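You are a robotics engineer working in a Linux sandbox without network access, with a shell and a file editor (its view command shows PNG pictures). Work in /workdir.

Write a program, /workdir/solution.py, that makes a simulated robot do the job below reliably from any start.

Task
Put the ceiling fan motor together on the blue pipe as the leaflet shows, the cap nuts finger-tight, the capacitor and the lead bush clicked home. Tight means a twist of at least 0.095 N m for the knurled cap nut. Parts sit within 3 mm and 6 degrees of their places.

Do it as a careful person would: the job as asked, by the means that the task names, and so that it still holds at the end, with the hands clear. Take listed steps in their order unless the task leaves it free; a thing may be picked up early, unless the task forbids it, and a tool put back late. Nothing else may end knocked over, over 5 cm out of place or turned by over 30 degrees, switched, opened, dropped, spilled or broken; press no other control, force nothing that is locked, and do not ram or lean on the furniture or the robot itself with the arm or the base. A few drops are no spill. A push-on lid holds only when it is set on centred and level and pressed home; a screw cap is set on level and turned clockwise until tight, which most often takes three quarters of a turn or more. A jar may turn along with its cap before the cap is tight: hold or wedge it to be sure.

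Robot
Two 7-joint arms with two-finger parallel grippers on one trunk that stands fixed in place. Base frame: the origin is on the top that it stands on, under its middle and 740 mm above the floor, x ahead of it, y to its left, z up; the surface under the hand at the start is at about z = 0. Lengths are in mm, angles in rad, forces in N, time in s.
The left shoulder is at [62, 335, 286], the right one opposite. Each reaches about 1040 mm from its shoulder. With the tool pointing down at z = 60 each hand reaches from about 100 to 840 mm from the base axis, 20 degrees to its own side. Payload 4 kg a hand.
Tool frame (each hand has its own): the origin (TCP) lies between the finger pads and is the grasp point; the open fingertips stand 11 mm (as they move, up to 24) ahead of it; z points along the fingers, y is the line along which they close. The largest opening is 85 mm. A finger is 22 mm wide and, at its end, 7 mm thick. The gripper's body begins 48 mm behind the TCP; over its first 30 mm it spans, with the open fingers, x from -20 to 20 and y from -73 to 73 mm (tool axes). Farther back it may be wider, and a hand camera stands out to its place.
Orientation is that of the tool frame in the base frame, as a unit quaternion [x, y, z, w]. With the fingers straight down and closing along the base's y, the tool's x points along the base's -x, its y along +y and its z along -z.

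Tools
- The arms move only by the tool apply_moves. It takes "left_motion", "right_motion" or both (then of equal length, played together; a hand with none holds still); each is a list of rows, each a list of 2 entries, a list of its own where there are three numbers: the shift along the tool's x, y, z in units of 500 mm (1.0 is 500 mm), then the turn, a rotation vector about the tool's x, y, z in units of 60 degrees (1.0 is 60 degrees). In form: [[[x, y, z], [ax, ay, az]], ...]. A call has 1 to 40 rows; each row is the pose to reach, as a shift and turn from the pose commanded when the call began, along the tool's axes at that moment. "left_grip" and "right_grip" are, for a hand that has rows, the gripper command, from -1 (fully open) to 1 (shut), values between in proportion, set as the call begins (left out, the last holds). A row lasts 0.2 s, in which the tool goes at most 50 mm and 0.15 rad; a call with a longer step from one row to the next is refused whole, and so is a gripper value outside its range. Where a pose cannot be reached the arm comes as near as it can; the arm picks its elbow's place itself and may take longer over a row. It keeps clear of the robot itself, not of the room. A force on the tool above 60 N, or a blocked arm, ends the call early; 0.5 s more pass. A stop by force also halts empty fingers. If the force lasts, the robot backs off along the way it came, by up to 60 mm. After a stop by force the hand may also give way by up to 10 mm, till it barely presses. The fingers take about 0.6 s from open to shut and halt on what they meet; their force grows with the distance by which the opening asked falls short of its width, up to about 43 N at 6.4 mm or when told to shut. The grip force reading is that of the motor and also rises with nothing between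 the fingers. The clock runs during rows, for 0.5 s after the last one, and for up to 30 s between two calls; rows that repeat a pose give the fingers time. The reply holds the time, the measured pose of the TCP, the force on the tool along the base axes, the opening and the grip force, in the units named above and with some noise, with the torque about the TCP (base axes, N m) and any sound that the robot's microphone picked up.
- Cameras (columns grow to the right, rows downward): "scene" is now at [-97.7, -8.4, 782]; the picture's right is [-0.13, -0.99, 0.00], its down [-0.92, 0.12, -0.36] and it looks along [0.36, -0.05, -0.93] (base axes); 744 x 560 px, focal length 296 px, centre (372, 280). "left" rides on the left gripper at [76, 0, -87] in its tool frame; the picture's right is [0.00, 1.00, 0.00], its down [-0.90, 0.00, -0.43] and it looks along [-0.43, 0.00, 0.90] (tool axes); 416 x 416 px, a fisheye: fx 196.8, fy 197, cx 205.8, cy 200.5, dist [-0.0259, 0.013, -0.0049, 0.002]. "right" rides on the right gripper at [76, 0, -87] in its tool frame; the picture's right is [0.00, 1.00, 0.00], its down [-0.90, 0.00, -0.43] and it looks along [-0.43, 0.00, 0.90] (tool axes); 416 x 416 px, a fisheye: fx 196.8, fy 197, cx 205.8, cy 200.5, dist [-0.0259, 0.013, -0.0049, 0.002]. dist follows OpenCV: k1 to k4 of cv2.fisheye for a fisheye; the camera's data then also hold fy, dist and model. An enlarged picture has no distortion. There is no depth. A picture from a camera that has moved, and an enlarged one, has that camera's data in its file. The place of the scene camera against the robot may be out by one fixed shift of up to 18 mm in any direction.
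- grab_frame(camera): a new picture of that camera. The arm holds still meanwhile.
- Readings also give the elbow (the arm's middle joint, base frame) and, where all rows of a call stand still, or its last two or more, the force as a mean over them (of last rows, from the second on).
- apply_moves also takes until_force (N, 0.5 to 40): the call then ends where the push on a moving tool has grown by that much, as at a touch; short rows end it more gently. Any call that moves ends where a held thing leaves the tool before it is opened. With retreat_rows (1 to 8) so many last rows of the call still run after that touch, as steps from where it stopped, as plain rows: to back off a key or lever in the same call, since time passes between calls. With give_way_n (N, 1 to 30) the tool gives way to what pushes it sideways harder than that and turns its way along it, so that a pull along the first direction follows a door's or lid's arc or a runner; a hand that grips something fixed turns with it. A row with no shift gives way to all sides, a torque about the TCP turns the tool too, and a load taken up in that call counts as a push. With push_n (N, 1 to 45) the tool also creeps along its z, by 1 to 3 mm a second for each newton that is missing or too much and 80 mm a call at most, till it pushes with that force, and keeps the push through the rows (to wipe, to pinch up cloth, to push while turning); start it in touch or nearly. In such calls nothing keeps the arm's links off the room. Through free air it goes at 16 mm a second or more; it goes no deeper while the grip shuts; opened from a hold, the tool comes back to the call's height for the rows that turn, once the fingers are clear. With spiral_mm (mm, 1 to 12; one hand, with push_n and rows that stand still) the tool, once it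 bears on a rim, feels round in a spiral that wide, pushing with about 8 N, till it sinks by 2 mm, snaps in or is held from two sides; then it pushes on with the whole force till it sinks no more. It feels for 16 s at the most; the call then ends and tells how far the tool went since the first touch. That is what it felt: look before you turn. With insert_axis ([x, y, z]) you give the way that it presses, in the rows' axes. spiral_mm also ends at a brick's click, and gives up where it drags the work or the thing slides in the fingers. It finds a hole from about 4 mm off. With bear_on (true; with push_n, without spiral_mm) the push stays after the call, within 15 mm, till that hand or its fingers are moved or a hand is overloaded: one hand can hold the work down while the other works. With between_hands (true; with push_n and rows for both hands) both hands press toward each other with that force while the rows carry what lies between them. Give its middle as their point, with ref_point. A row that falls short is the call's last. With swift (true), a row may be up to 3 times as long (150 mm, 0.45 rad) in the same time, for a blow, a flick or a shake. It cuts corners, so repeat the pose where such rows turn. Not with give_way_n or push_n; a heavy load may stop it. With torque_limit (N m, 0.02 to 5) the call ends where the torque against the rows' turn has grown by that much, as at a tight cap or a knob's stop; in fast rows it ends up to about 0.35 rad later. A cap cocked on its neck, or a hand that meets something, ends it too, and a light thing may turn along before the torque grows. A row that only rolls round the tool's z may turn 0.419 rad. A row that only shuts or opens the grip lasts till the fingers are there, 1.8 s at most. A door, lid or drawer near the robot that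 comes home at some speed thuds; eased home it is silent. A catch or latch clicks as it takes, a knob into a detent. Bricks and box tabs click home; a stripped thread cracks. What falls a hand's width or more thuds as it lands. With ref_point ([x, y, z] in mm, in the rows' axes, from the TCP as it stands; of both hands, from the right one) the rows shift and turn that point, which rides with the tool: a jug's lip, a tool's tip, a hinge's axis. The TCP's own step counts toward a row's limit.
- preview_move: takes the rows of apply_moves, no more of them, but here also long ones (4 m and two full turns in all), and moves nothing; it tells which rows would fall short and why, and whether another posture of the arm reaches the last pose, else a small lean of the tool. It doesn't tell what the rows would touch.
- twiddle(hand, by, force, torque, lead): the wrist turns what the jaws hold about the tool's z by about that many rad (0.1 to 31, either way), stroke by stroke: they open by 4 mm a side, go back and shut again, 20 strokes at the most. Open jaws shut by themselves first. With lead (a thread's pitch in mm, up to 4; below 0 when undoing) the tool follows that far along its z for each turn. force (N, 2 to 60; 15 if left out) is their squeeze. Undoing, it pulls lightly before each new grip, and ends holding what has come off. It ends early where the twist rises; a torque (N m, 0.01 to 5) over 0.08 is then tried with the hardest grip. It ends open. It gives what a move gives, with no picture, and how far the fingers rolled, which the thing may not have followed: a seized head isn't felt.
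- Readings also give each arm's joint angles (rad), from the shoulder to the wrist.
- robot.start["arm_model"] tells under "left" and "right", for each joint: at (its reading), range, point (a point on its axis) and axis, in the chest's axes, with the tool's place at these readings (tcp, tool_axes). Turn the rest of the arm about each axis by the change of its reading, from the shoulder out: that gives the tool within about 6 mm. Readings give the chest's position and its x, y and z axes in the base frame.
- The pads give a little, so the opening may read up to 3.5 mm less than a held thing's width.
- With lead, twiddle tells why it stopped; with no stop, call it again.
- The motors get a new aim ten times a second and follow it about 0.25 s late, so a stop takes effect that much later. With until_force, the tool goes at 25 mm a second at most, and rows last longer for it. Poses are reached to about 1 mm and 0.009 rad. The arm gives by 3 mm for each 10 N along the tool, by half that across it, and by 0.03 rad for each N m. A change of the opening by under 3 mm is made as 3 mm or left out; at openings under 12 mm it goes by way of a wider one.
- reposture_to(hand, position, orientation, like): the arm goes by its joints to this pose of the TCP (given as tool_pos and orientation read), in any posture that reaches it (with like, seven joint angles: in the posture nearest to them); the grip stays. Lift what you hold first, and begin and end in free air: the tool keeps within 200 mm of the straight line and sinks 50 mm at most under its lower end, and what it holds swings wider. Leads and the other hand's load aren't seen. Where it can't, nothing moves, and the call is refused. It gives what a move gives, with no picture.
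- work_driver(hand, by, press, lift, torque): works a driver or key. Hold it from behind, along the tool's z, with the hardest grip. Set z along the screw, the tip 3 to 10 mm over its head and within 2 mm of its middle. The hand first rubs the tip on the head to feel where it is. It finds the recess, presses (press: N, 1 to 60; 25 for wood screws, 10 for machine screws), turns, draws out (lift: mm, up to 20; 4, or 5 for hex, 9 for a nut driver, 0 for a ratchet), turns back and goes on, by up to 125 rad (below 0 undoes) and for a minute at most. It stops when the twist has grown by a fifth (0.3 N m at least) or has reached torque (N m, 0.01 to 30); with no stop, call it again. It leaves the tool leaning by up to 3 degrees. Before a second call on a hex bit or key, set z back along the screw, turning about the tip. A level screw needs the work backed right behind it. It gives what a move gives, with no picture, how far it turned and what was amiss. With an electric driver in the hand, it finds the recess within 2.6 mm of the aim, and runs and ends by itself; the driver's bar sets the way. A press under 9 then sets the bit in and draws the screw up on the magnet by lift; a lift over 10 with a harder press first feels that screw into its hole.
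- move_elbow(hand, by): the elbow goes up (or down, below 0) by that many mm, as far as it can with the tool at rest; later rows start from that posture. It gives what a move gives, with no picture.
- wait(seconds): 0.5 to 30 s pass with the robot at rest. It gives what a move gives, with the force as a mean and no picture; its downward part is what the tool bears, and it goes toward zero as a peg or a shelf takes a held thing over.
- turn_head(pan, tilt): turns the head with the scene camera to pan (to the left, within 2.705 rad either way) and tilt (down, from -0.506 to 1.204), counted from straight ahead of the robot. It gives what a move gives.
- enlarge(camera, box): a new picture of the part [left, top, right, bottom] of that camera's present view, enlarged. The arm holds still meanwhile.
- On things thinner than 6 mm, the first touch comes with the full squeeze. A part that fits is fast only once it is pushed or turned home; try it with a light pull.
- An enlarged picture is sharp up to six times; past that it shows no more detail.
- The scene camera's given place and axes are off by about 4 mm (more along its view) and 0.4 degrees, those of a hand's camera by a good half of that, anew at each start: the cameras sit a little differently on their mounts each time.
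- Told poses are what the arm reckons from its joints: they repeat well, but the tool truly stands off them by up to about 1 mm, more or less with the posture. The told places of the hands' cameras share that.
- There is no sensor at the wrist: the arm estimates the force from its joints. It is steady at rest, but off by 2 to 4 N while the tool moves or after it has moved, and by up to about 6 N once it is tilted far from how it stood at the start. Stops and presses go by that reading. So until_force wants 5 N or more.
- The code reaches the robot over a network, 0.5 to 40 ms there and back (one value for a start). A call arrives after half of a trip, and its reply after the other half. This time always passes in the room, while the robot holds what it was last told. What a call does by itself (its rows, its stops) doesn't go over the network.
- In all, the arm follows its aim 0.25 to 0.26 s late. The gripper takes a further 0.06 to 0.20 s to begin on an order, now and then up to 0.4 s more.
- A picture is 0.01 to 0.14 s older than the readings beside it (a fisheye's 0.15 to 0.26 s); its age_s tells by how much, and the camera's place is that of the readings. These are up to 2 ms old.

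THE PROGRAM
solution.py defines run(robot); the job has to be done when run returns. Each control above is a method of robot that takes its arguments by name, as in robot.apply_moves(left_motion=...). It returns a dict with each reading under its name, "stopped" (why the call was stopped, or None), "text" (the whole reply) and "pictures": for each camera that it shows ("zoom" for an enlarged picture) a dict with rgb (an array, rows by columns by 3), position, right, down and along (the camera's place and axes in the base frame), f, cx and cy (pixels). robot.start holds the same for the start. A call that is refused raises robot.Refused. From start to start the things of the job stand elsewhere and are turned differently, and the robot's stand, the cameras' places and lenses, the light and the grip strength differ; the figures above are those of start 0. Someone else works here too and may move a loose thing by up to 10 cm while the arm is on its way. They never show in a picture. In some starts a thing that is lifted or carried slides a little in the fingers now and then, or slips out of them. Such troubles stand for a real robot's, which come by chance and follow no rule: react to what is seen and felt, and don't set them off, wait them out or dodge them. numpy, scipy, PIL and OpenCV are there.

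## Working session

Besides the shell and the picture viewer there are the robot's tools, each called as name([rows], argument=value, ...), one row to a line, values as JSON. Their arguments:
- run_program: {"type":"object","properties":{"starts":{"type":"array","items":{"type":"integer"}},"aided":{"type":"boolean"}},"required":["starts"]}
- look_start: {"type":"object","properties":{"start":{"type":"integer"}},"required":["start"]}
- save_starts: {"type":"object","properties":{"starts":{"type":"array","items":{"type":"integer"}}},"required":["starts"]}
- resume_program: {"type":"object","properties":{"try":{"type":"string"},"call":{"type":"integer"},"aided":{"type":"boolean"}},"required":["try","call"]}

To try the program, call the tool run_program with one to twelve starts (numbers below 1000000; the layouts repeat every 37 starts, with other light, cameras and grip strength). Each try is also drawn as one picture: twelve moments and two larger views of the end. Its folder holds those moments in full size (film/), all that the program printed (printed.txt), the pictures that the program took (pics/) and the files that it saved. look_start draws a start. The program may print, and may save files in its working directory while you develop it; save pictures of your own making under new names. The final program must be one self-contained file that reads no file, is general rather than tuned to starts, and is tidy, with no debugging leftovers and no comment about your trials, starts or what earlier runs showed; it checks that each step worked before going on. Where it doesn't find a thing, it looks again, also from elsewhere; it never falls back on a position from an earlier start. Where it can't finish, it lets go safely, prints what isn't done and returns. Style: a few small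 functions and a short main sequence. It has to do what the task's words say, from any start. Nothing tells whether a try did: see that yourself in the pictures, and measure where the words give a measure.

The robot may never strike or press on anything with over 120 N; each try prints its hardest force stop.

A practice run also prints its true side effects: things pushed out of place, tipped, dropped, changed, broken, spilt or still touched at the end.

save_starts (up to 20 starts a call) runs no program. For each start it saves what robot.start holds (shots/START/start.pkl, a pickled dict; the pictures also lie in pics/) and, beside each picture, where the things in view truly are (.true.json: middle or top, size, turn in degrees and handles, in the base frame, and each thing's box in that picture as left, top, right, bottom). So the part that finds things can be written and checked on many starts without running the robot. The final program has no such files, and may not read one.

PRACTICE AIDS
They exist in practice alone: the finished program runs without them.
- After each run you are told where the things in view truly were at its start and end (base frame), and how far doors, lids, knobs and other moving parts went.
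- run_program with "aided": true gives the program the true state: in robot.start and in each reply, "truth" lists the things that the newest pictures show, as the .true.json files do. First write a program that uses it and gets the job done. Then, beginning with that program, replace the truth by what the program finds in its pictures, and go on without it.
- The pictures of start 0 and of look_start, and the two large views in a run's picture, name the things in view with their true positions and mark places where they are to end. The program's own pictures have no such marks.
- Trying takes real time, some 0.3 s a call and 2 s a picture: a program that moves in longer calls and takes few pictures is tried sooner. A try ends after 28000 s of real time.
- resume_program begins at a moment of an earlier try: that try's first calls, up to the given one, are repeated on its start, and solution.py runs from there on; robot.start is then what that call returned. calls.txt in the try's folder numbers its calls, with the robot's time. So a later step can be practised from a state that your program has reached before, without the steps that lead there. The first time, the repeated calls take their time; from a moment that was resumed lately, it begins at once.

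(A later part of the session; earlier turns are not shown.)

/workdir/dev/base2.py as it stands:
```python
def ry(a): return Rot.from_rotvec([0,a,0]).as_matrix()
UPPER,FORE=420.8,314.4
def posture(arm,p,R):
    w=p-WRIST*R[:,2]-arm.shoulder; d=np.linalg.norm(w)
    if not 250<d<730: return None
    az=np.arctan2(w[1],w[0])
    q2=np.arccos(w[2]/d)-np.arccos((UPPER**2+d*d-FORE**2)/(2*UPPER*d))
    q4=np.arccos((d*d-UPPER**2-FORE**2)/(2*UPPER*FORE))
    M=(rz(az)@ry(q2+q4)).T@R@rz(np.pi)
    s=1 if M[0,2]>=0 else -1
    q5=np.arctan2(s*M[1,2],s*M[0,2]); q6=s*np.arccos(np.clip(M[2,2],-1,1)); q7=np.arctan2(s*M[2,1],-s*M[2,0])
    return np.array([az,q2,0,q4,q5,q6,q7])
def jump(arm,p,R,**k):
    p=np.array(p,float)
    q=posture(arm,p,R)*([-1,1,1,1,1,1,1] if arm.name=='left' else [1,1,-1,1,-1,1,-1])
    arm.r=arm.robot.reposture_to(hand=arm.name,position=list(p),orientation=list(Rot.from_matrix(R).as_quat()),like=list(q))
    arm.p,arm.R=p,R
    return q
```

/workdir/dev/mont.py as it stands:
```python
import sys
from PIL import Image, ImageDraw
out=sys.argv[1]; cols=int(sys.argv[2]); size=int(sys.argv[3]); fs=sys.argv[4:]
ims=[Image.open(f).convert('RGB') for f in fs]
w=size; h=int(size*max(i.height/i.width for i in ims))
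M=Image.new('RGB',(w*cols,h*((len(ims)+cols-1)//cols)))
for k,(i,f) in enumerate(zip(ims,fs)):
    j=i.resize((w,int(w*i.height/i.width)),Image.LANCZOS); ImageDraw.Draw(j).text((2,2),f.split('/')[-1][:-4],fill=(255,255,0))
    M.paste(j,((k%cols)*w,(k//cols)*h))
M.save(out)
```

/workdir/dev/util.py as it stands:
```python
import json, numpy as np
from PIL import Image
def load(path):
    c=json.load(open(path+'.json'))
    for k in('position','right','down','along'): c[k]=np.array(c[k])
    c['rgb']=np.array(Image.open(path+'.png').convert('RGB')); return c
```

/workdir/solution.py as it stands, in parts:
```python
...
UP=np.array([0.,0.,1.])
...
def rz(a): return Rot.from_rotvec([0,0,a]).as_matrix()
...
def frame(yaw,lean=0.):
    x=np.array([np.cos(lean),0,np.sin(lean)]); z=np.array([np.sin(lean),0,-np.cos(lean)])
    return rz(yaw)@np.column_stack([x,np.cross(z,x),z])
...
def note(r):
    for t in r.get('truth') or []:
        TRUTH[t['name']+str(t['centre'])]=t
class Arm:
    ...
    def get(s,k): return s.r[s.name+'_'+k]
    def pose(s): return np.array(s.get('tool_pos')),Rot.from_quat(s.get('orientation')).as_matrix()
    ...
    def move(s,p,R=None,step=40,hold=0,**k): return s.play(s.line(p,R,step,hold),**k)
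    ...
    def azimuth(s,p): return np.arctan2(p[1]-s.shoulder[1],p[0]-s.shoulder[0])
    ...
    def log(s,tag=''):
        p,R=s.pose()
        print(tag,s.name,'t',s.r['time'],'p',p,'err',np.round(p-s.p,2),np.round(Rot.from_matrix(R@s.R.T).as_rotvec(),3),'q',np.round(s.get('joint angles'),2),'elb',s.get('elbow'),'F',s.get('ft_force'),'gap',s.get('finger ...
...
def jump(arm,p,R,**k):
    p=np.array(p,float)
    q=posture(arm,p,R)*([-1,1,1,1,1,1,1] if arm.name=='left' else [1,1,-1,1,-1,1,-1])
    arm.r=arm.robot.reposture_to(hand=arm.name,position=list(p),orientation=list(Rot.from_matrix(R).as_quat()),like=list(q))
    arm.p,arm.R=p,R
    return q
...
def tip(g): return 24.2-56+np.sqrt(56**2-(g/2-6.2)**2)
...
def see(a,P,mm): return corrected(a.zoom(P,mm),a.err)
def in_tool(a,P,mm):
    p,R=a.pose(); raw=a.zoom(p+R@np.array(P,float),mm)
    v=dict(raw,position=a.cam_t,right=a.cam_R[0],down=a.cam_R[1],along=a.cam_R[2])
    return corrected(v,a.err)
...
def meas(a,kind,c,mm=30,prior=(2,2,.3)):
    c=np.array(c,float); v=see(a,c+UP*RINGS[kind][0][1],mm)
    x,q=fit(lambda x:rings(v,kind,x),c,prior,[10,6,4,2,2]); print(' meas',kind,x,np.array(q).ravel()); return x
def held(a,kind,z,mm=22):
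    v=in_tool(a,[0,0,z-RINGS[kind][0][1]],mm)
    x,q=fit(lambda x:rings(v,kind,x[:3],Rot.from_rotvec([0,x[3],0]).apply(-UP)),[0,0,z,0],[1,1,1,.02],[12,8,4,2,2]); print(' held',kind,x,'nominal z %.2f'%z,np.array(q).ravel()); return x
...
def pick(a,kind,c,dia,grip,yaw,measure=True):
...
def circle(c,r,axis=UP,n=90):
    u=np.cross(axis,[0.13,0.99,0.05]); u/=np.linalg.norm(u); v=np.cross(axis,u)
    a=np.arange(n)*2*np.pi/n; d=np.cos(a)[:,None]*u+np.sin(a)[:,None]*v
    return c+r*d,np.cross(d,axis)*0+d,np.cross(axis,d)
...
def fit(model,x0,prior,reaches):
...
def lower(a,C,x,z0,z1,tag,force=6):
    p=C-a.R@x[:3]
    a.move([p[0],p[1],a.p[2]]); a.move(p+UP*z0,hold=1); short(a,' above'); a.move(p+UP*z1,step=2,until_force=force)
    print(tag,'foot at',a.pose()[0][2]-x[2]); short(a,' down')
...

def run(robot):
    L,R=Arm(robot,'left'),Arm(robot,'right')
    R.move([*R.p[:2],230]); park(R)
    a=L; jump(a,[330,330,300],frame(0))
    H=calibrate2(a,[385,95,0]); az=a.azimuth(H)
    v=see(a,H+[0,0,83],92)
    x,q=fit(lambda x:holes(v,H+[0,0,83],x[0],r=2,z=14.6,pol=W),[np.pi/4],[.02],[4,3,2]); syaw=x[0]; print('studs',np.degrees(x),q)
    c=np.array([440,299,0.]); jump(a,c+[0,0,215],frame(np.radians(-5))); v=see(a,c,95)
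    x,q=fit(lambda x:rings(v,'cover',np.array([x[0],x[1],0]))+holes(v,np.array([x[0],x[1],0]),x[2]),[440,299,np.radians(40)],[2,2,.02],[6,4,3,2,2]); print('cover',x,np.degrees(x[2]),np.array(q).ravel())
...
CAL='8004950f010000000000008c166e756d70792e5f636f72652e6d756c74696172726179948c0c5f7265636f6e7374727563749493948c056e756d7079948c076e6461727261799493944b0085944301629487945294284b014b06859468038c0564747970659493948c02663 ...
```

View /workdir/runs/010_start18/film.png

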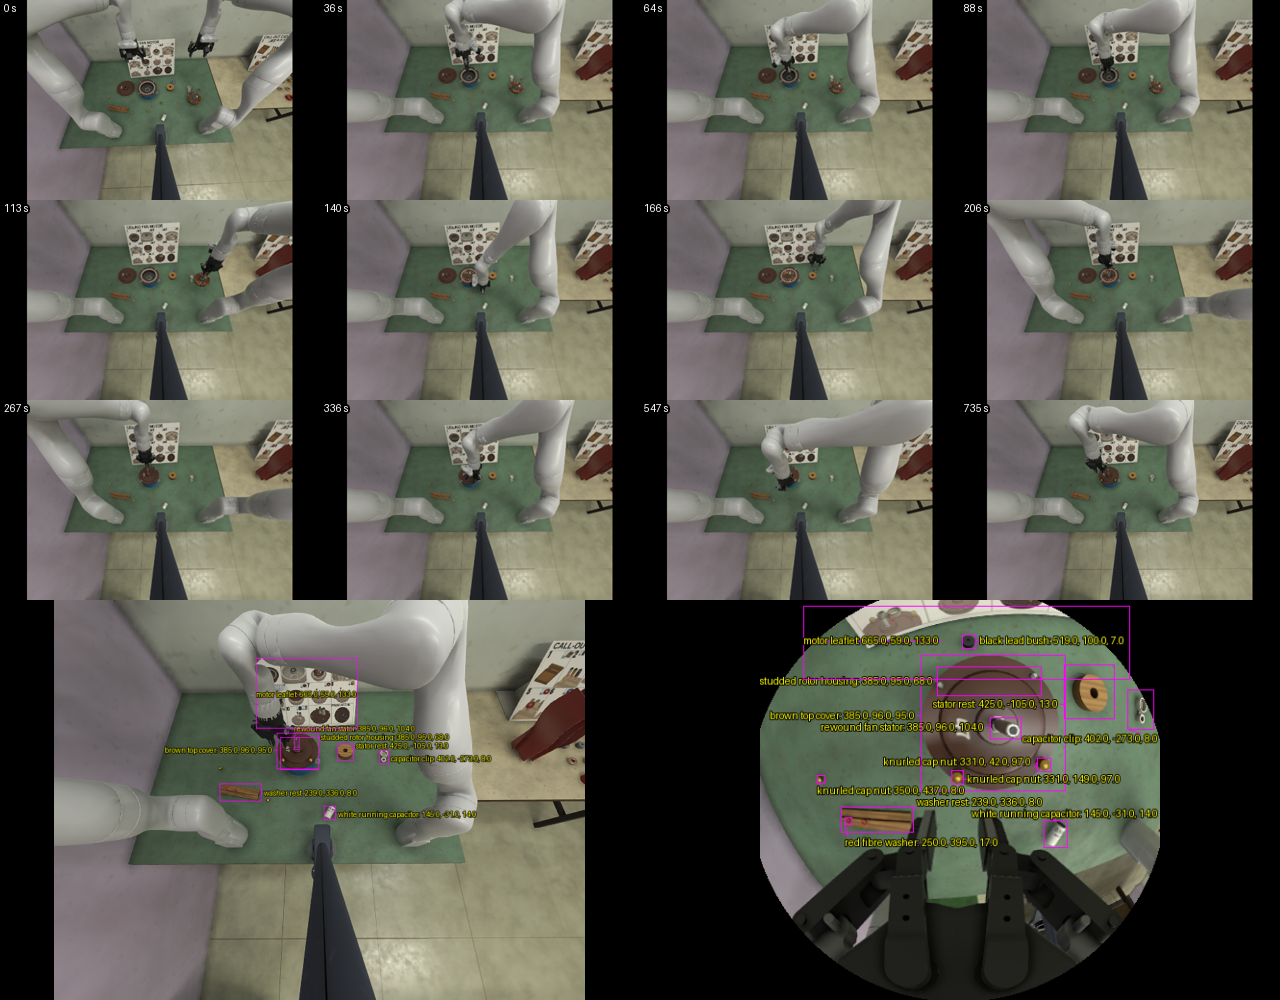

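```bash
cd /workdir && grep -n " 2[78][0-9]\.[0-9] s" runs/010_start18/calls.txt | tail -12; head -3 runs/010_start18/calls.txt; python3 - <<'E'
import pickle
s=pickle.load(open('shots/18/start.pkl','rb'))
print([k for k in s]); print(s['text'][:1500]); print({k:v for k,v in s['pictures']['right'].items() if k!='rgb'})
E
```

```text
161:161 271.3 s apply_moves
162:162 272.4 s apply_moves
163:163 273.2 s apply_moves
164:164 274.3 s apply_moves
165:165 276.1 s apply_moves
166:166 277.4 s apply_moves
167:167 279.9 s reposture_to
168:168 283.3 s reposture_to
169:169 286.8 s reposture_to
170:170 287.9 s apply_moves
1 8.0 s reposture_to
2 11.5 s reposture_to
3 19.6 s reposture_to
['stopped', 'text', 'time', 'left_tool_pos', 'left_orientation', 'left_ft_force', 'left_ft_torque', 'left_finger_gap', 'left_gripper_force', 'left_joint angles', 'left_elbow', 'right_tool_pos', 'right_orientation', 'right_ft_force', 'right_ft_torque', 'right_finger_gap', 'right_gripper_force', 'right_joint angles', 'right_elbow', 'chest position', 'chest axes', 'head pan, tilt', 'pictures', 'arm_model']
time: 0.0
left_tool_pos: [435.4, 145.6, 319.4]
left_orientation: [0.0, 1.0, 0.0, 0.0]
left_ft_force: [0.0, 0.0, 0.0]
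left_ft_torque: [0.0, 0.0, 0.0]
left_finger_gap: 85.2
left_gripper_force: 0.0
left_joint angles: [0.087, 0.309, -0.506, 1.492, 0.152, 1.381, 2.541]
left_elbow: [185.0, 325.0, 687.8]
right_tool_pos: [474.3, -265.7, 313.1]
right_orientation: [0.0, 1.0, 0.0, 0.0]
right_ft_force: [0.0, 0.0, 0.0]
right_ft_torque: [0.0, 0.0, 0.0]
right_finger_gap: 85.2
right_gripper_force: 0.0
right_joint angles: [-0.55, 0.461, -1.08, 1.497, 0.408, 1.426, 2.597]
right_elbow: [211.0, -433.1, 665.1]
chest position: [0.2, 0.2, 285.7]
chest axes: [[1.0, 0.0004, 0.0], [-0.0004, 1.0, 0.0], [0.0, 0.0, 1.0]]
head pan, tilt: [-0.033, 1.1]
{'position': array([ 398. , -265.3,  399.4]), 'right': array([-1.e-04,  1.e+00,  0.e+00]), 'down': array([9.017e-01, 1.000e-04, 4.326e-01]), 'along': array([ 0.4326,  0.    , -0.9017]), 'f': 196.8, 'cx': 205.8, 'cy': 200.5, 'fy': 197.0, 'dist': array([-0.0259,  0.013 , -0.0049,  0.002 ]), 'model': 'fisheye', 'age_s': 0.192}
```

```bash
cd /workdir && python3 - <<'E'
import sys; sys.path.insert(0,'dev')
from util import *
for n in('025','030'):
    c=load(f'runs/004_start0/pics/{n}_zoom'); print({k:v for k,v in c.items() if k!='rgb'})
E
ls runs/009_start18/pics | head -8; python3 -c "
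from PIL import Image
i=Image.open('/workdir/runs/010_start18/film/'+sorted(__import__('os').listdir('/workdir/runs/010_start18/film'))[1]); print(i.size)
i.crop((330,180,560,360)).resize((1150,900),Image.LANCZOS).save('/tmp/m.png')"
```

```text
{'position': array([160.2, -53.7, 198.9]), 'right': array([-6.e-03,  1.e+00,  4.e-04]), 'down': array([0.9568, 0.0056, 0.2908]), 'along': array([ 0.2908,  0.0021, -0.9568]), 'f': 1124.6, 'cx': 207.8, 'cy': 207.8, 'age_s': 0.199}
{'position': array([ 332.7, -161.4,  206.3]), 'right': array([ 0.0043,  1.    , -0.0011]), 'down': array([ 0.8749, -0.0033,  0.4842]), 'along': array([ 0.4842, -0.0031, -0.8749]), 'f': 1246.5, 'cx': 207.8, 'cy': 207.8, 'age_s': 0.177}
000_left.json
000_left.png
000_right.json
000_right.png
000_scene.json
000_scene.png
008_scene.json
008_scene.png
(640, 400)
```

View /tmp/m.png

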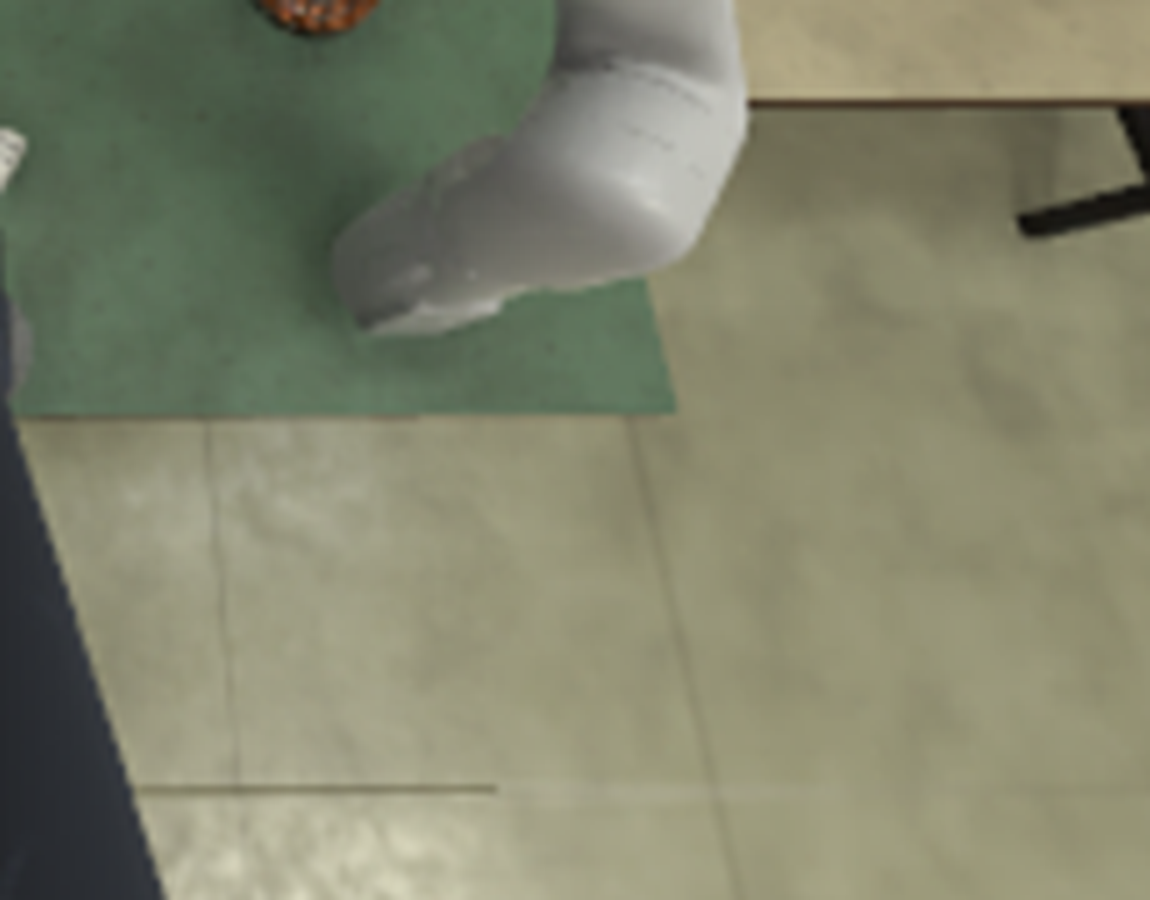

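```bash
cd /workdir && python3 - <<'E'
src=open('solution.py').read()
head=src[:src.index('def run(robot):')]; cal=src[src.index("CAL='"):]
open('dev/exp_head.py','w').write(head+cal+'\n')
run='''
def say(a,tag): print(tag,a.pose()[0],'F',a.get('ft_force'),'T',a.get('ft_torque'),'gap',a.get('finger_gap'),a.r['time'])
def clip_model(v,c,yaw,axis=UP):
    d=rz(yaw)@[32.5,0,0]
    return [(v,*circle(c+axis*16,10.5,axis),W),(v,*circle(c+axis*16,6.8,axis),K),(v,*circle(c+d+axis*16,16,axis),W),(v,*circle(c+d+axis*16,13.8,axis),K)]
def run(robot):
    st=robot.start; r=robot.wait(seconds=0.5); r=dict(r,pictures={**robot.grab_frame(camera='right')['pictures'],**robot.grab_frame(camera='left')['pictures']}); robot.start=r
    a=Arm(robot,'right'); jump(a,[330,-330,300],frame(0))
    a.err=pickle.loads(bytes.fromhex(CAL))[0]; a.err[1:3]+=1.3*np.array([.43,.9]); H=np.array([384.88,94.99,0]); az=a.azimuth(H)
    # clip
    yaw=np.radians(-11); c=np.array([402,-273,0.])-rz(yaw)@[19,0,0]
    jump(a,c+[0,0,140],frame(yaw)); a.move(a.p,gap=36,hold=2); v=see(a,c+rz(yaw)@[19,0,10],42)
    x,q=fit(lambda x:clip_model(v,np.array([x[0],x[1],0]),x[2]),[*c[:2],yaw],[2,2,.05],[12,8,4,2,2]); print('clip',x,np.array(q).ravel())
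    c=np.array([x[0],x[1],0]); yaw=x[2]
    a.move(c+[0,0,60],frame(yaw)); a.move(c+[0,0,3+tip(21)],step=6,until_force=8); a.move(a.p,gap=0,hold=3); say(a,'clip grasp'); z=a.pose()[0][2]
    a.move(c+[0,0,215]); jump(a,H+[0,0,215],frame(-np.pi/2))
    v=in_tool(a,[19,0,z-16],42)
    x,q=fit(lambda x:clip_model(v,x[:3],x[3],Rot.from_rotvec([0,x[4],0]).apply(-UP)),[0,0,z,0,0],[1,1,1,.05,.02],[12,8,4,2,2]); print('held clip',x,z,np.array(q).ravel())
    S=meas(a,'shaft',H+[0,0,162.5],14); S[2]=0
    lower(a,S,x,167,100,'clip',8); a.move(a.p,gap=34,hold=3); a.move(H+[0,0,215],gap=60); v=see(a,H+[0,-19,125],42)
    x,q=fit(lambda x:clip_model(v,x[:3],x[3]),[*S[:2],113,-np.pi/2],[1,1,3,.05],[12,8,4,2,2]); print('placed clip',x,np.array(q).ravel()); cup=x[:3]+rz(x[3])@[32.5,0,0]
    # capacitor
    yaw=np.radians(-21); c=np.array([145,-31,13.5]); R=frame(yaw,-0.44); p=c-R[:,2]*(tip(27)-5)
    jump(a,[300,-120,215],frame(yaw)); jump(a,p-R[:,2]*110,R); a.move(a.p,gap=45,hold=2); see(a,c,45)
    a.move(p-R[:,2]*30); a.move(p,step=4,until_force=8); a.move(a.p,gap=0,hold=3); say(a,'cap grasp'); in_tool(a,[0,0,20],40)
    a.move(a.p+[0,0,150]); R2=frame(np.pi/2,np.pi/2-0.44); spot=np.array([300,-150,0.]); p2=spot+[0,0,24]-R2[:,2]*(tip(27)-5)
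    jump(a,p2+[0,0,140],R2); a.log('tilted'); in_tool(a,[0,0,20],40); a.move(p2+[0,0,10]); a.move(p2-[0,0,10],step=2,until_force=5); say(a,'stood'); print(p2)
    a.move(a.p,gap=50,hold=3); in_tool(a,[0,0,20],40); a.move(a.p-R2[:,2]*60); a.move(a.p+[0,0,100]); jump(a,spot+[0,0,150],frame(0)); v=see(a,spot+[0,0,40],30)
    x,q=fit(lambda x:[(v,*circle(np.array([x[0],x[1],x[2]]),x[3]),K)],[*spot[:2],48,12],[2,2,.3,1],[14,8,4,2,2]); print('standing',x,q)
    c=np.array([x[0],x[1],0]); a.move(c+[0,0,90]); a.move(c+[0,0,50],step=4,until_force=8); a.move(a.p,gap=0,hold=3); say(a,'cap regrasp'); z=a.pose()[0][2]
    a.move(c+[0,0,230]); jump(a,[*cup[:2],230],frame(-np.pi/2)); v=in_tool(a,[0,0,z-48],30)
    x,q=fit(lambda x:[(v,*circle(x[:3],x[3],-UP),K)],[0,0,z-48,x[3]],[1,1,1,.1],[14,8,4,2,2]); print('held cap',x,z,q); x[2]+=48
    lower(a,np.array([*cup[:2],0]),x,135,100,'cap',8)
    for f in(15,25,35):
        a.move(a.p-[0,0,15],step=1,until_force=f-5); say(a,'push %d'%f)
        if 'click' in a.r['text']: break
    a.move(a.p,gap=45,hold=3); a.move([*a.p[:2],230]); see(a,H+[0,-19,140],50)
    # bush
    z=pick(a,'bush',[519,100,0],20,3,0.,measure=False); jump(a,H+[0,0,215],frame(np.pi/2)); x=held(a,'bush',z)
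    S=meas(a,'shaft',H+[0,0,162.5],14); S[2]=0
    lower(a,S,np.array([0,0,z]),167,140,'bush',8)
    for f in(15,25,35):
        a.move(a.p-[0,0,15],step=1,until_force=f-5); say(a,'push %d'%f)
        if 'click' in a.r['text']: break
    a.move(a.p,gap=36,hold=3); a.move([*a.p[:2],250]); see(a,H+[0,-19,150],50); note(robot.grab_frame(camera='right'))
'''
open('solution.py','w').write(head+cal+'\n'+run)
E
```

```text
(no output)
```

resume_program(try="010_start18", call=168)

```text
start 18: the program crashed; ended at 332 s after 32 calls; force stops 0; side effects: fm condenser is still touched; picture: runs/011_start18/film.png
truly, at the start (base frame, mm): black-sealed bearing middle [394.0, -361.0, 5.0], turned -167.0 degrees; rewound fan stator middle [303.0, -295.0, 59.0], turned -53.0 degrees; brass spacer middle [280.0, -15.0, 5.0], turned 147.0 degrees; blue-sealed bearing middle [495.0, -131.0, 6.0], turned 177.0 degrees; brown top cover middle [440.0, 299.0, 12.0], turned 175.0 degrees; red fibre washer middle [250.0, 395.0, 17.0], turned -101.0 degrees; red fibre washer middle [242.0, 356.0, 17.0], turned -101.0 degrees; red fibre washer middle [235.0, 316.0, 17.0], turned -101.0 degrees; red fibre washer middle [227.0, 277.0, 17.0], turned -101.0 degrees; capacitor clip middle [402.0, -273.0, 8.0], turned -11.0 degrees; knurled cap nut middle [202.0, 218.0, 8.0], turned 76.0 degrees; knurled cap nut middle [254.0, 58.0, 8.0], turned 62.0 degrees; knurled cap nut middle [210.0, 91.0, 8.0], turned 80.0 degrees; knurled cap nut middle [350.0, 437.0, 8.0], turned 145.0 degrees; white running capacitor middle [145.0, -31.0, 14.0], turned -111.0 degrees; black lead bush middle [519.0, 100.0, 7.0], turned -7.0 degrees
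truly, at the end (base frame, mm): rewound fan stator middle [385.0, 96.0, 104.0], turned -2.0 degrees; brown top cover middle [385.0, 95.0, 95.0], turned 180.0 degrees; red fibre washer middle [250.0, 395.0, 17.0], turned -101.0 degrees; red fibre washer middle [242.0, 356.0, 17.0], turned -101.0 degrees; red fibre washer middle [235.0, 316.0, 17.0], turned -101.0 degrees; red fibre washer middle [227.0, 277.0, 17.0], turned -101.0 degrees; capacitor clip middle [385.0, 76.0, 119.0], turned -90.0 degrees; knurled cap nut middle [202.0, 218.0, 8.0], turned 76.0 degrees; knurled cap nut middle [254.0, 58.0, 8.0], turned 62.0 degrees; knurled cap nut middle [210.0, 91.0, 8.0], turned 80.0 degrees; white running capacitor middle [145.0, -31.0, 163.0], turned -119.0 degrees; studded rotor housing middle [385.0, 95.0, 68.0], turned -90.0 degrees; washer rest middle [239.0, 336.0, 8.0], turned -101.0 degrees
clip [ 381.84 -269.53   -0.18] [0.71 0.66 0.28 0.74 0.   0.   0.98 0.22]
clip grasp [ 381.3 -269.4   26.7] F [0.2, -0.1, -0.6] T [0.24, 0.13, 0.04] gap 20.8 297.8
held clip [ 1.04 -0.28 24.49  0.01 -0.  ] 26.7 [0.4  0.41 0.38 0.45 0.29 0.62 0.66 0.58]
 meas shaft [385.81  95.52 162.52] [0.18 0.55]
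 above [385.4  96.8 191.3] cmd [385.53  96.56 191.49] F [-0.6, 1.0, -0.2] gap 20.8 30.9
clip foot at 113.80828597338237
 down [385.1  97.  138.3] cmd [385.53  96.56 138.3 ] F [-3.2, -0.6, 0.6] gap 20.8 31.4
placed clip [384.24  93.39 112.74  -1.58] [0.67 0.32 0.61 0.38 0.3  0.56 0.42 0.49]
cap grasp [152.6 -33.8  30.9] F [-1.9, -0.6, 0.2] T [0.21, -0.37, -0.13] gap 27.3 330.2
Traceback (most recent call last):
  File "solution.py", line 244, in run
    jump(a,p2+[0,0,140],R2); a.log('tilted'); in_tool(a,[0,0,20],40); a.move(p2+[0,0,10]); a.move(p2-[0,0,10],step=2,until_force=5); say(a,'stood'); print(p2)
    ~~~~^^^^^^^^^^^^^^^^^^^
  File "solution.py", line 90, in jump
    arm.r=arm.robot.reposture_to(hand=arm.name,position=list(p),orientation=list(Rot.from_matrix(R).as_quat()),like=list(q))
          ~~~~~~~~~~~~~~~~~~~~~~^^^^^^^^^^^^^^^^^^^^^^^^^^^^^^^^^^^^^^^^^^^^^^^^^^^^^^^^^^^^^^^^^^^^^^^^^^^^^^^^^^^^^^^^^^^^
Refused: it found no way there; nothing moved
```

```bash
cd /workdir && python3 - <<'E'
import sys,pickle; sys.path.insert(0,'dev')
exec(open('dev/base1.py').read()); exec(open('dev/base2.py').read())
np.set_printoptions(precision=2,suppress=True,linewidth=200)
s=pickle.load(open('shots/18/start.pkl','rb'))
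m=s['arm_model']
for h in m:
    print(h)
    for j in (m[h]['joints'] if isinstance(m[h],dict) and 'joints' in m[h] else m[h].items()): print('  ',j)
class A: pass
a=A(); a.shoulder=np.array([60,-330,286.])
R2=frame(np.pi/2,np.pi/2-0.44); p2=np.array([300,-150,164])-R2[:,2]*19
print(posture(a,p2,R2))
print(posture(a,np.array([152,-34,180.]),frame(np.radians(-21),-.44)))
E
ls runs/011_start18/pics | grep zoom.png | tail -7
```

```text
left
   ('at', [0.08639, 0.30875, -0.50684, 1.49173, 0.15097, 1.38056, 2.5405])
   ('range', [[-3.05433, 3.05433], [-2.19911, 2.19911], [-3.05433, 3.05433], [0.03491, 2.53073], [-3.05433, 3.05433], [-2.04204, 2.04204], [-3.05433, 3.05433]])
   ('point', [[60.0, 330.0, -128.3], [60.5, 335.4, 0.0], [124.7, 336.2, 200.5], [185.0, 325.4, 401.8], [350.3, 204.2, 363.2], [435.9, 145.2, 343.2], [435.7, 145.1, 175.7]])
   ('axis', [[0.0, 0.0, -1.0], [0.0863, 0.9963, 0.0], [0.3028, -0.0262, 0.9527], [0.5362, 0.8311, -0.1475], [0.8094, -0.5559, -0.1896], [0.5662, 0.8243, 0.0002], [-0.0003, 0.0005, -1.0]])
   ('slides', [False, False, False, False, False, False, False])
   ('tcp', [435.7, 145.2, 33.7])
   ('tool_axes', [[-1.0, 0.0008, 0.0003], [0.0008, 1.0, 0.0005], [-0.0003, 0.0005, -1.0]])
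right
   ('at', [-0.54978, 0.46147, -1.08018, 1.49749, 0.40823, 1.42593, 2.59618])
   ('range', [[-3.05433, 3.05433], [-2.19911, 2.19911], [-3.05433, 3.05433], [0.03491, 2.53073], [-3.05433, 3.05433], [-2.04204, 2.04204], [-3.05433, 3.05433]])
   ('point', [[60.0, -330.0, -128.3], [57.2, -334.6, 0.0], [133.7, -389.0, 188.4], [210.9, -432.7, 379.3], [384.5, -320.6, 351.8], [474.1, -266.1, 336.6], [474.1, -265.9, 169.1]])
   ('axis', [[0.0, 0.0, 1.0], [0.5225, 0.8526, 0.0], [-0.3797, 0.2327, -0.8954], [-0.4272, 0.8144, 0.3928], [-0.8462, -0.5132, 0.1437], [-0.5186, 0.855, -0.0001], [-0.0006, -0.0003, 1.0]])
   ('slides', [False, False, False, False, False, False, False])
   ('tcp', [474.2, -265.8, 27.1])
   ('tool_axes', [[-1.0, 0.0002, -0.0006], [0.0002, 1.0, 0.0003], [0.0006, 0.0003, -1.0]])
[-0.45  0.66  0.    2.45  1.1   1.14 -3.11]
[0.86 0.28 0.   2.12 0.51 0.97 0.89]
212_zoom.png
219_zoom.png
220_zoom.png
227_zoom.png
231_zoom.png
235_zoom.png
```

```bash
cd /workdir && python3 dev/mont.py /tmp/m.png 3 416 runs/011_start18/pics/{212,219,220,227,231,235}_zoom.png; tail -12 runs/011_start18/calls.txt
```

```text
188 316.1 s apply_moves
189 317.0 s apply_moves
190 317.1 s enlarge
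191 321.8 s reposture_to
192 324.0 s reposture_to
193 325.4 s apply_moves
194 325.4 s enlarge
195 326.4 s apply_moves
196 328.5 s apply_moves
197 330.2 s apply_moves
198 330.3 s enlarge
199 331.6 s apply_moves
```

View /tmp/m.png

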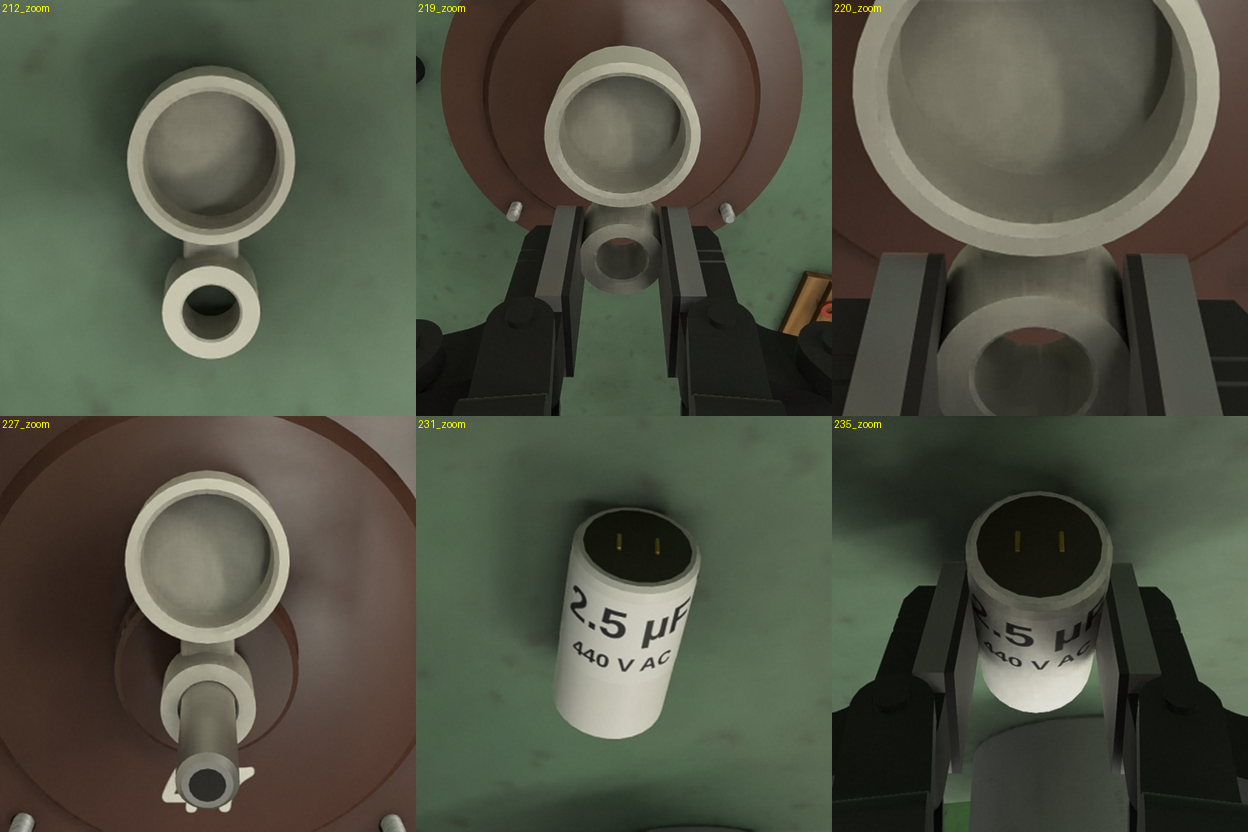

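```bash
cd /workdir && python3 - <<'E'
src=open('solution.py').read()
i=src.index("    a=Arm(robot,'right'); jump"); j=src.index("    jump(a,p2+[0,0,140],R2)")
src=src[:i]+'''    a=Arm(robot,'right')
    a.err=pickle.loads(bytes.fromhex(CAL))[0]; a.err[1:3]+=1.3*np.array([.43,.9]); H=np.array([384.88,94.99,0]); az=a.azimuth(H); cup=np.array([384.6,62.3,0])
    R2=frame(0,np.pi/2-0.44); spot=np.array([580,-330,0.]); p2=spot+[0,0,24]-R2[:,2]*(tip(27)-5)
'''+src[j:]
src=src.replace("def run(robot):\n","def run(robot):\n    import time; print(time.time())\n")+"    print(time.time())\n"
open('solution.py','w').write(src)
E
```

```text
(no output)
```

resume_program(try="011_start18", call=199)

```text
start 18: the program crashed; ended at 334 s after 5 calls; force stops 0; side effects: fm condenser is still touched; picture: runs/012_start18/film.png
truly, at the start (base frame, mm): black-sealed bearing middle [394.0, -361.0, 5.0], turned -167.0 degrees; rewound fan stator middle [303.0, -295.0, 59.0], turned -53.0 degrees; brass spacer middle [280.0, -15.0, 5.0], turned 147.0 degrees; blue-sealed bearing middle [495.0, -131.0, 6.0], turned 177.0 degrees; brown top cover middle [440.0, 299.0, 12.0], turned 175.0 degrees; red fibre washer middle [250.0, 395.0, 17.0], turned -101.0 degrees; red fibre washer middle [242.0, 356.0, 17.0], turned -101.0 degrees; red fibre washer middle [235.0, 316.0, 17.0], turned -101.0 degrees; red fibre washer middle [227.0, 277.0, 17.0], turned -101.0 degrees; capacitor clip middle [402.0, -273.0, 8.0], turned -11.0 degrees; knurled cap nut middle [202.0, 218.0, 8.0], turned 76.0 degrees; knurled cap nut middle [254.0, 58.0, 8.0], turned 62.0 degrees; knurled cap nut middle [210.0, 91.0, 8.0], turned 80.0 degrees; knurled cap nut middle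 [350.0, 437.0, 8.0], turned 145.0 degrees; white running capacitor middle [145.0, -31.0, 14.0], turned -111.0 degrees; black lead bush middle [519.0, 100.0, 7.0], turned -7.0 degrees
truly, at the end (base frame, mm): rewound fan stator middle [385.0, 96.0, 104.0], turned -2.0 degrees; brown top cover middle [385.0, 95.0, 95.0], turned 180.0 degrees; red fibre washer middle [250.0, 395.0, 17.0], turned -101.0 degrees; red fibre washer middle [242.0, 356.0, 17.0], turned -101.0 degrees; red fibre washer middle [235.0, 316.0, 17.0], turned -101.0 degrees; red fibre washer middle [227.0, 277.0, 17.0], turned -101.0 degrees; capacitor clip middle [385.0, 76.0, 119.0], turned -90.0 degrees; knurled cap nut middle [202.0, 218.0, 8.0], turned 76.0 degrees; knurled cap nut middle [254.0, 58.0, 8.0], turned 62.0 degrees; knurled cap nut middle [210.0, 91.0, 8.0], turned 80.0 degrees; white running capacitor middle [145.0, -31.0, 163.0], turned -114.0 degrees; studded rotor housing middle [385.0, 95.0, 68.0], turned -90.0 degrees; washer rest middle [239.0, 336.0, 8.0], turned -101.0 degrees
1798172176.310357
Traceback (most recent call last):
  File "solution.py", line 229, in run
    jump(a,p2+[0,0,140],R2); a.log('tilted'); in_tool(a,[0,0,20],40); a.move(p2+[0,0,10]); a.move(p2-[0,0,10],step=2,until_force=5); say(a,'stood'); print(p2)
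    ~~~~^^^^^^^^^^^^^^^^^^^
  File "solution.py", line 89, in jump
    q=posture(arm,p,R)*([-1,1,1,1,1,1,1] if arm.name=='left' else [1,1,-1,1,-1,1,-1])
      ~~~~~~~~~~~~~~~~^^~~~~~~~~~~~~~~~~~~~~~~~~~~~~~~~~~~~~~~~~~~~~~~~~~~~~~~~~~~~~~
TypeError: can't multiply sequence by non-int of type 'NoneType'
```

```bash
cd /workdir && sed -i 's/spot=np.array(\[580,-330,0.\])/spot=np.array([635,-330,0.])/' solution.py && python3 - <<'E'
exec(open('solution.py').read())
class A: pass
a=A(); a.shoulder=np.array([60,-330,286.])
R2=frame(0,np.pi/2-0.44); spot=np.array([635,-330,0.]); p2=spot+[0,0,24]-R2[:,2]*(tip(27)-5)
for p,R in((p2+[0,0,140],R2),(p2,R2),(p2-60*R2[:,2],R2),(p2-60*R2[:,2]+[0,0,100],R2),(spot+[0,0,150],frame(0)),(np.array([385,62,230.]),frame(-np.pi/2)),(np.array([519,100,215.]),frame(0)),(np.array([385,95,215.]),frame(np.pi/2))): print(posture(a,p,R))
E
sed -i 's/a.move(a.p-R2\[:,2\]\*60); a.move(a.p+\[0,0,100\])/a.move(a.p+[0,0,100])/' solution.py
```

```text
[ 0.    0.66  0.    2.42 -0.   -1.07 -0.  ]
[ 0.    1.14  0.    2.34 -0.   -1.47 -0.  ]
None
None
[ 0.    0.76  0.    1.24  0.    1.14 -0.  ]
[0.88 0.53 0.   1.39 0.   1.22 2.45]
[0.75 0.85 0.   0.84 0.   1.45 0.75]
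[ 0.92  0.61  0.    1.31  0.    1.22 -0.65]
```

resume_program(try="011_start18", call=199)

```text
start 18: the program ran to its end; ended at 426 s after 50 calls; force stops 0; side effects: none; picture: runs/013_start18/film.png
truly, at the start (base frame, mm): black-sealed bearing middle [394.0, -361.0, 5.0], turned -167.0 degrees; rewound fan stator middle [303.0, -295.0, 59.0], turned -53.0 degrees; brass spacer middle [280.0, -15.0, 5.0], turned 147.0 degrees; blue-sealed bearing middle [495.0, -131.0, 6.0], turned 177.0 degrees; brown top cover middle [440.0, 299.0, 12.0], turned 175.0 degrees; red fibre washer middle [250.0, 395.0, 17.0], turned -101.0 degrees; red fibre washer middle [242.0, 356.0, 17.0], turned -101.0 degrees; red fibre washer middle [235.0, 316.0, 17.0], turned -101.0 degrees; red fibre washer middle [227.0, 277.0, 17.0], turned -101.0 degrees; capacitor clip middle [402.0, -273.0, 8.0], turned -11.0 degrees; knurled cap nut middle [202.0, 218.0, 8.0], turned 76.0 degrees; knurled cap nut middle [254.0, 58.0, 8.0], turned 62.0 degrees; knurled cap nut middle [210.0, 91.0, 8.0], turned 80.0 degrees; knurled cap nut middle [350.0, 437.0, 8.0], turned 145.0 degrees; white running capacitor middle [145.0, -31.0, 14.0], turned -111.0 degrees; black lead bush middle [519.0, 100.0, 7.0], turned -7.0 degrees
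truly, at the end (base frame, mm): rewound fan stator middle [385.0, 96.0, 104.0], turned -2.0 degrees; brown top cover middle [385.0, 96.0, 95.0], turned -180.0 degrees; red fibre washer middle [250.0, 395.0, 17.0], turned -101.0 degrees; red fibre washer middle [242.0, 356.0, 17.0], turned -101.0 degrees; red fibre washer middle [235.0, 316.0, 17.0], turned -101.0 degrees; red fibre washer middle [227.0, 277.0, 17.0], turned -101.0 degrees; capacitor clip middle [386.0, 77.0, 119.0], turned -87.0 degrees; knurled cap nut middle [202.0, 218.0, 8.0], turned 76.0 degrees; knurled cap nut middle [254.0, 58.0, 8.0], turned 62.0 degrees; knurled cap nut middle [210.0, 91.0, 8.0], turned 80.0 degrees; knurled cap nut middle [350.0, 437.0, 8.0], turned 145.0 degrees; white running capacitor middle [387.0, 63.0, 138.0], turned 91.0 degrees; black lead bush middle [385.0, 96.0, 160.0], turned 82.0 degrees; studded rotor housing middle [385.0, 95.0, 68.0], turned -90.0 degrees; stator rest middle [425.0, -105.0, 13.0], turned -90.0 degrees; motor leaflet middle [665.0, 59.0, 133.0], turned -86.0 degrees
1798172250.4244645
tilted right t 342.1 p [ 617.8 -330.2  171.6] err [-0.26 -0.2  -0.37] [-0.  0.  0.] q [-0.    0.66  0.    2.42  0.01 -1.06 -0.  ] elb [317.9, -337.1, 618.1] F [-2.7, 2.0, -1.6] gap 27.3 
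stood [ 618.  -329.5   32.4] F [-3.7, 0.6, 1.2] T [0.15, -0.14, 0.03] gap 27.3 345.5
[ 618.06 -330.     31.97]
standing [ 634.74 -329.14   48.     11.41] [(np.float64(1.0), np.float64(0.23144643707196313))]
cap regrasp [ 634.3 -329.3   50.2] F [-0.6, 1.0, 1.1] T [0.01, -0.18, -0.02] gap 26.7 361.4
held cap [ 0.04 -0.35  2.34 11.4 ] 50.2 [(np.float64(1.0), np.float64(0.22941239011331938))]
 above [384.7  62.1 185. ] cmd [384.25  62.34 185.34] F [-1.2, 0.5, -1.3] gap 26.7 30.9
cap foot at 118.76294586901591
 down [384.8  62.5 169.1] cmd [384.25  62.34 169.1 ] F [-2.5, 0.8, 2.5] gap 26.7 30.5
    >> ['heard: snap']
push 15 [384.8  63.1 164.7] F [-1.4, -1.5, 0.2] T [0.56, -0.33, 0.08] gap 26.7 378.8
push 25 [385.7  63.1 164.1] F [0.0, -0.2, 3.5] T [0.28, -0.02, 0.03] gap 26.7 382.4
push 35 [386.3  62.6 163.1] F [-2.6, -4.6, 26.7] T [0.0, -0.03, 0.03] gap 26.7 386.2
grasp bush [518.8  99.9  27.4] cmd [519.   100.    27.07] F [-1.4, -0.2, -0.8] gap 19.5 31.0
 held bush [ 1.14 -0.34 24.32 -0.05] nominal z 27.40 [0.44 0.34 0.59 0.43]
 meas shaft [384.57  94.31 162.43] [0.49 0.48]
 above [384.2  94.1 194.6] cmd [384.57  94.31 194.4 ] F [-0.9, 1.0, 0.4] gap 19.5 30.2
bush foot at 153.79999999999998
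 down [384.9  94.7 181.2] cmd [384.57  94.31 181.2 ] F [-2.4, 1.1, 1.9] gap 19.5 31.1
push 15 [385.3  95.1 181.3] F [-2.9, -0.1, 0.2] T [0.09, -0.37, 0.02] gap 19.5 416.0
    >> ['heard: snap']
push 25 [384.8  95.  180. ] F [-2.1, 0.3, 0.1] T [0.05, -0.27, 0.03] gap 19.2 419.4
push 35 [385.8  95.9 179.7] F [-3.9, -1.9, 19.4] T [0.17, -0.2, 0.03] gap 19.2 423.1
1798172461.3624053
```

```bash
cd /workdir && python3 dev/mont.py /tmp/m.png 4 400 $(ls runs/013_start18/pics/*_zoom.png | tail -8); tail -52 runs/013_start18/calls.txt | tr '\n' ';'
```

```text
198 330.3 s enlarge;199 331.6 s apply_moves;200 332.6 s wait;201 332.7 s grab_frame;202 332.7 s grab_frame;203 333.8 s wait;204 333.8 s grab_frame;205 342.1 s reposture_to;206 342.1 s enlarge;207 343.4 s apply_moves;208 345.5 s apply_moves;209 347.3 s apply_moves;210 347.3 s enlarge;211 348.4 s apply_moves;212 355.9 s reposture_to;213 355.9 s enlarge;214 356.9 s apply_moves;215 359.6 s apply_moves;216 361.4 s apply_moves;217 362.9 s apply_moves;218 370.6 s reposture_to;219 370.7 s enlarge;220 371.4 s apply_moves;221 372.6 s apply_moves;222 375.5 s apply_moves;223 378.8 s apply_moves;224 382.4 s apply_moves;225 386.2 s apply_moves;226 389.1 s apply_moves;227 390.0 s apply_moves;228 390.1 s enlarge;229 390.8 s apply_moves;230 396.4 s reposture_to;231 397.5 s apply_moves;232 399.1 s apply_moves;233 400.0 s apply_moves;234 401.1 s apply_moves;235 402.7 s apply_moves;236 404.2 s apply_moves;237 408.9 s reposture_to;238 409.0 s enlarge;239 409.0 s enlarge;240 409.8 s apply_moves;241 410.7 s apply_moves;242 413.4 s apply_moves;243 416.0 s apply_moves;244 419.4 s apply_moves;245 423.1 s apply_moves;246 425.1 s apply_moves;247 426.2 s apply_moves;248 426.2 s enlarge;249 426.2 s grab_frame;
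```

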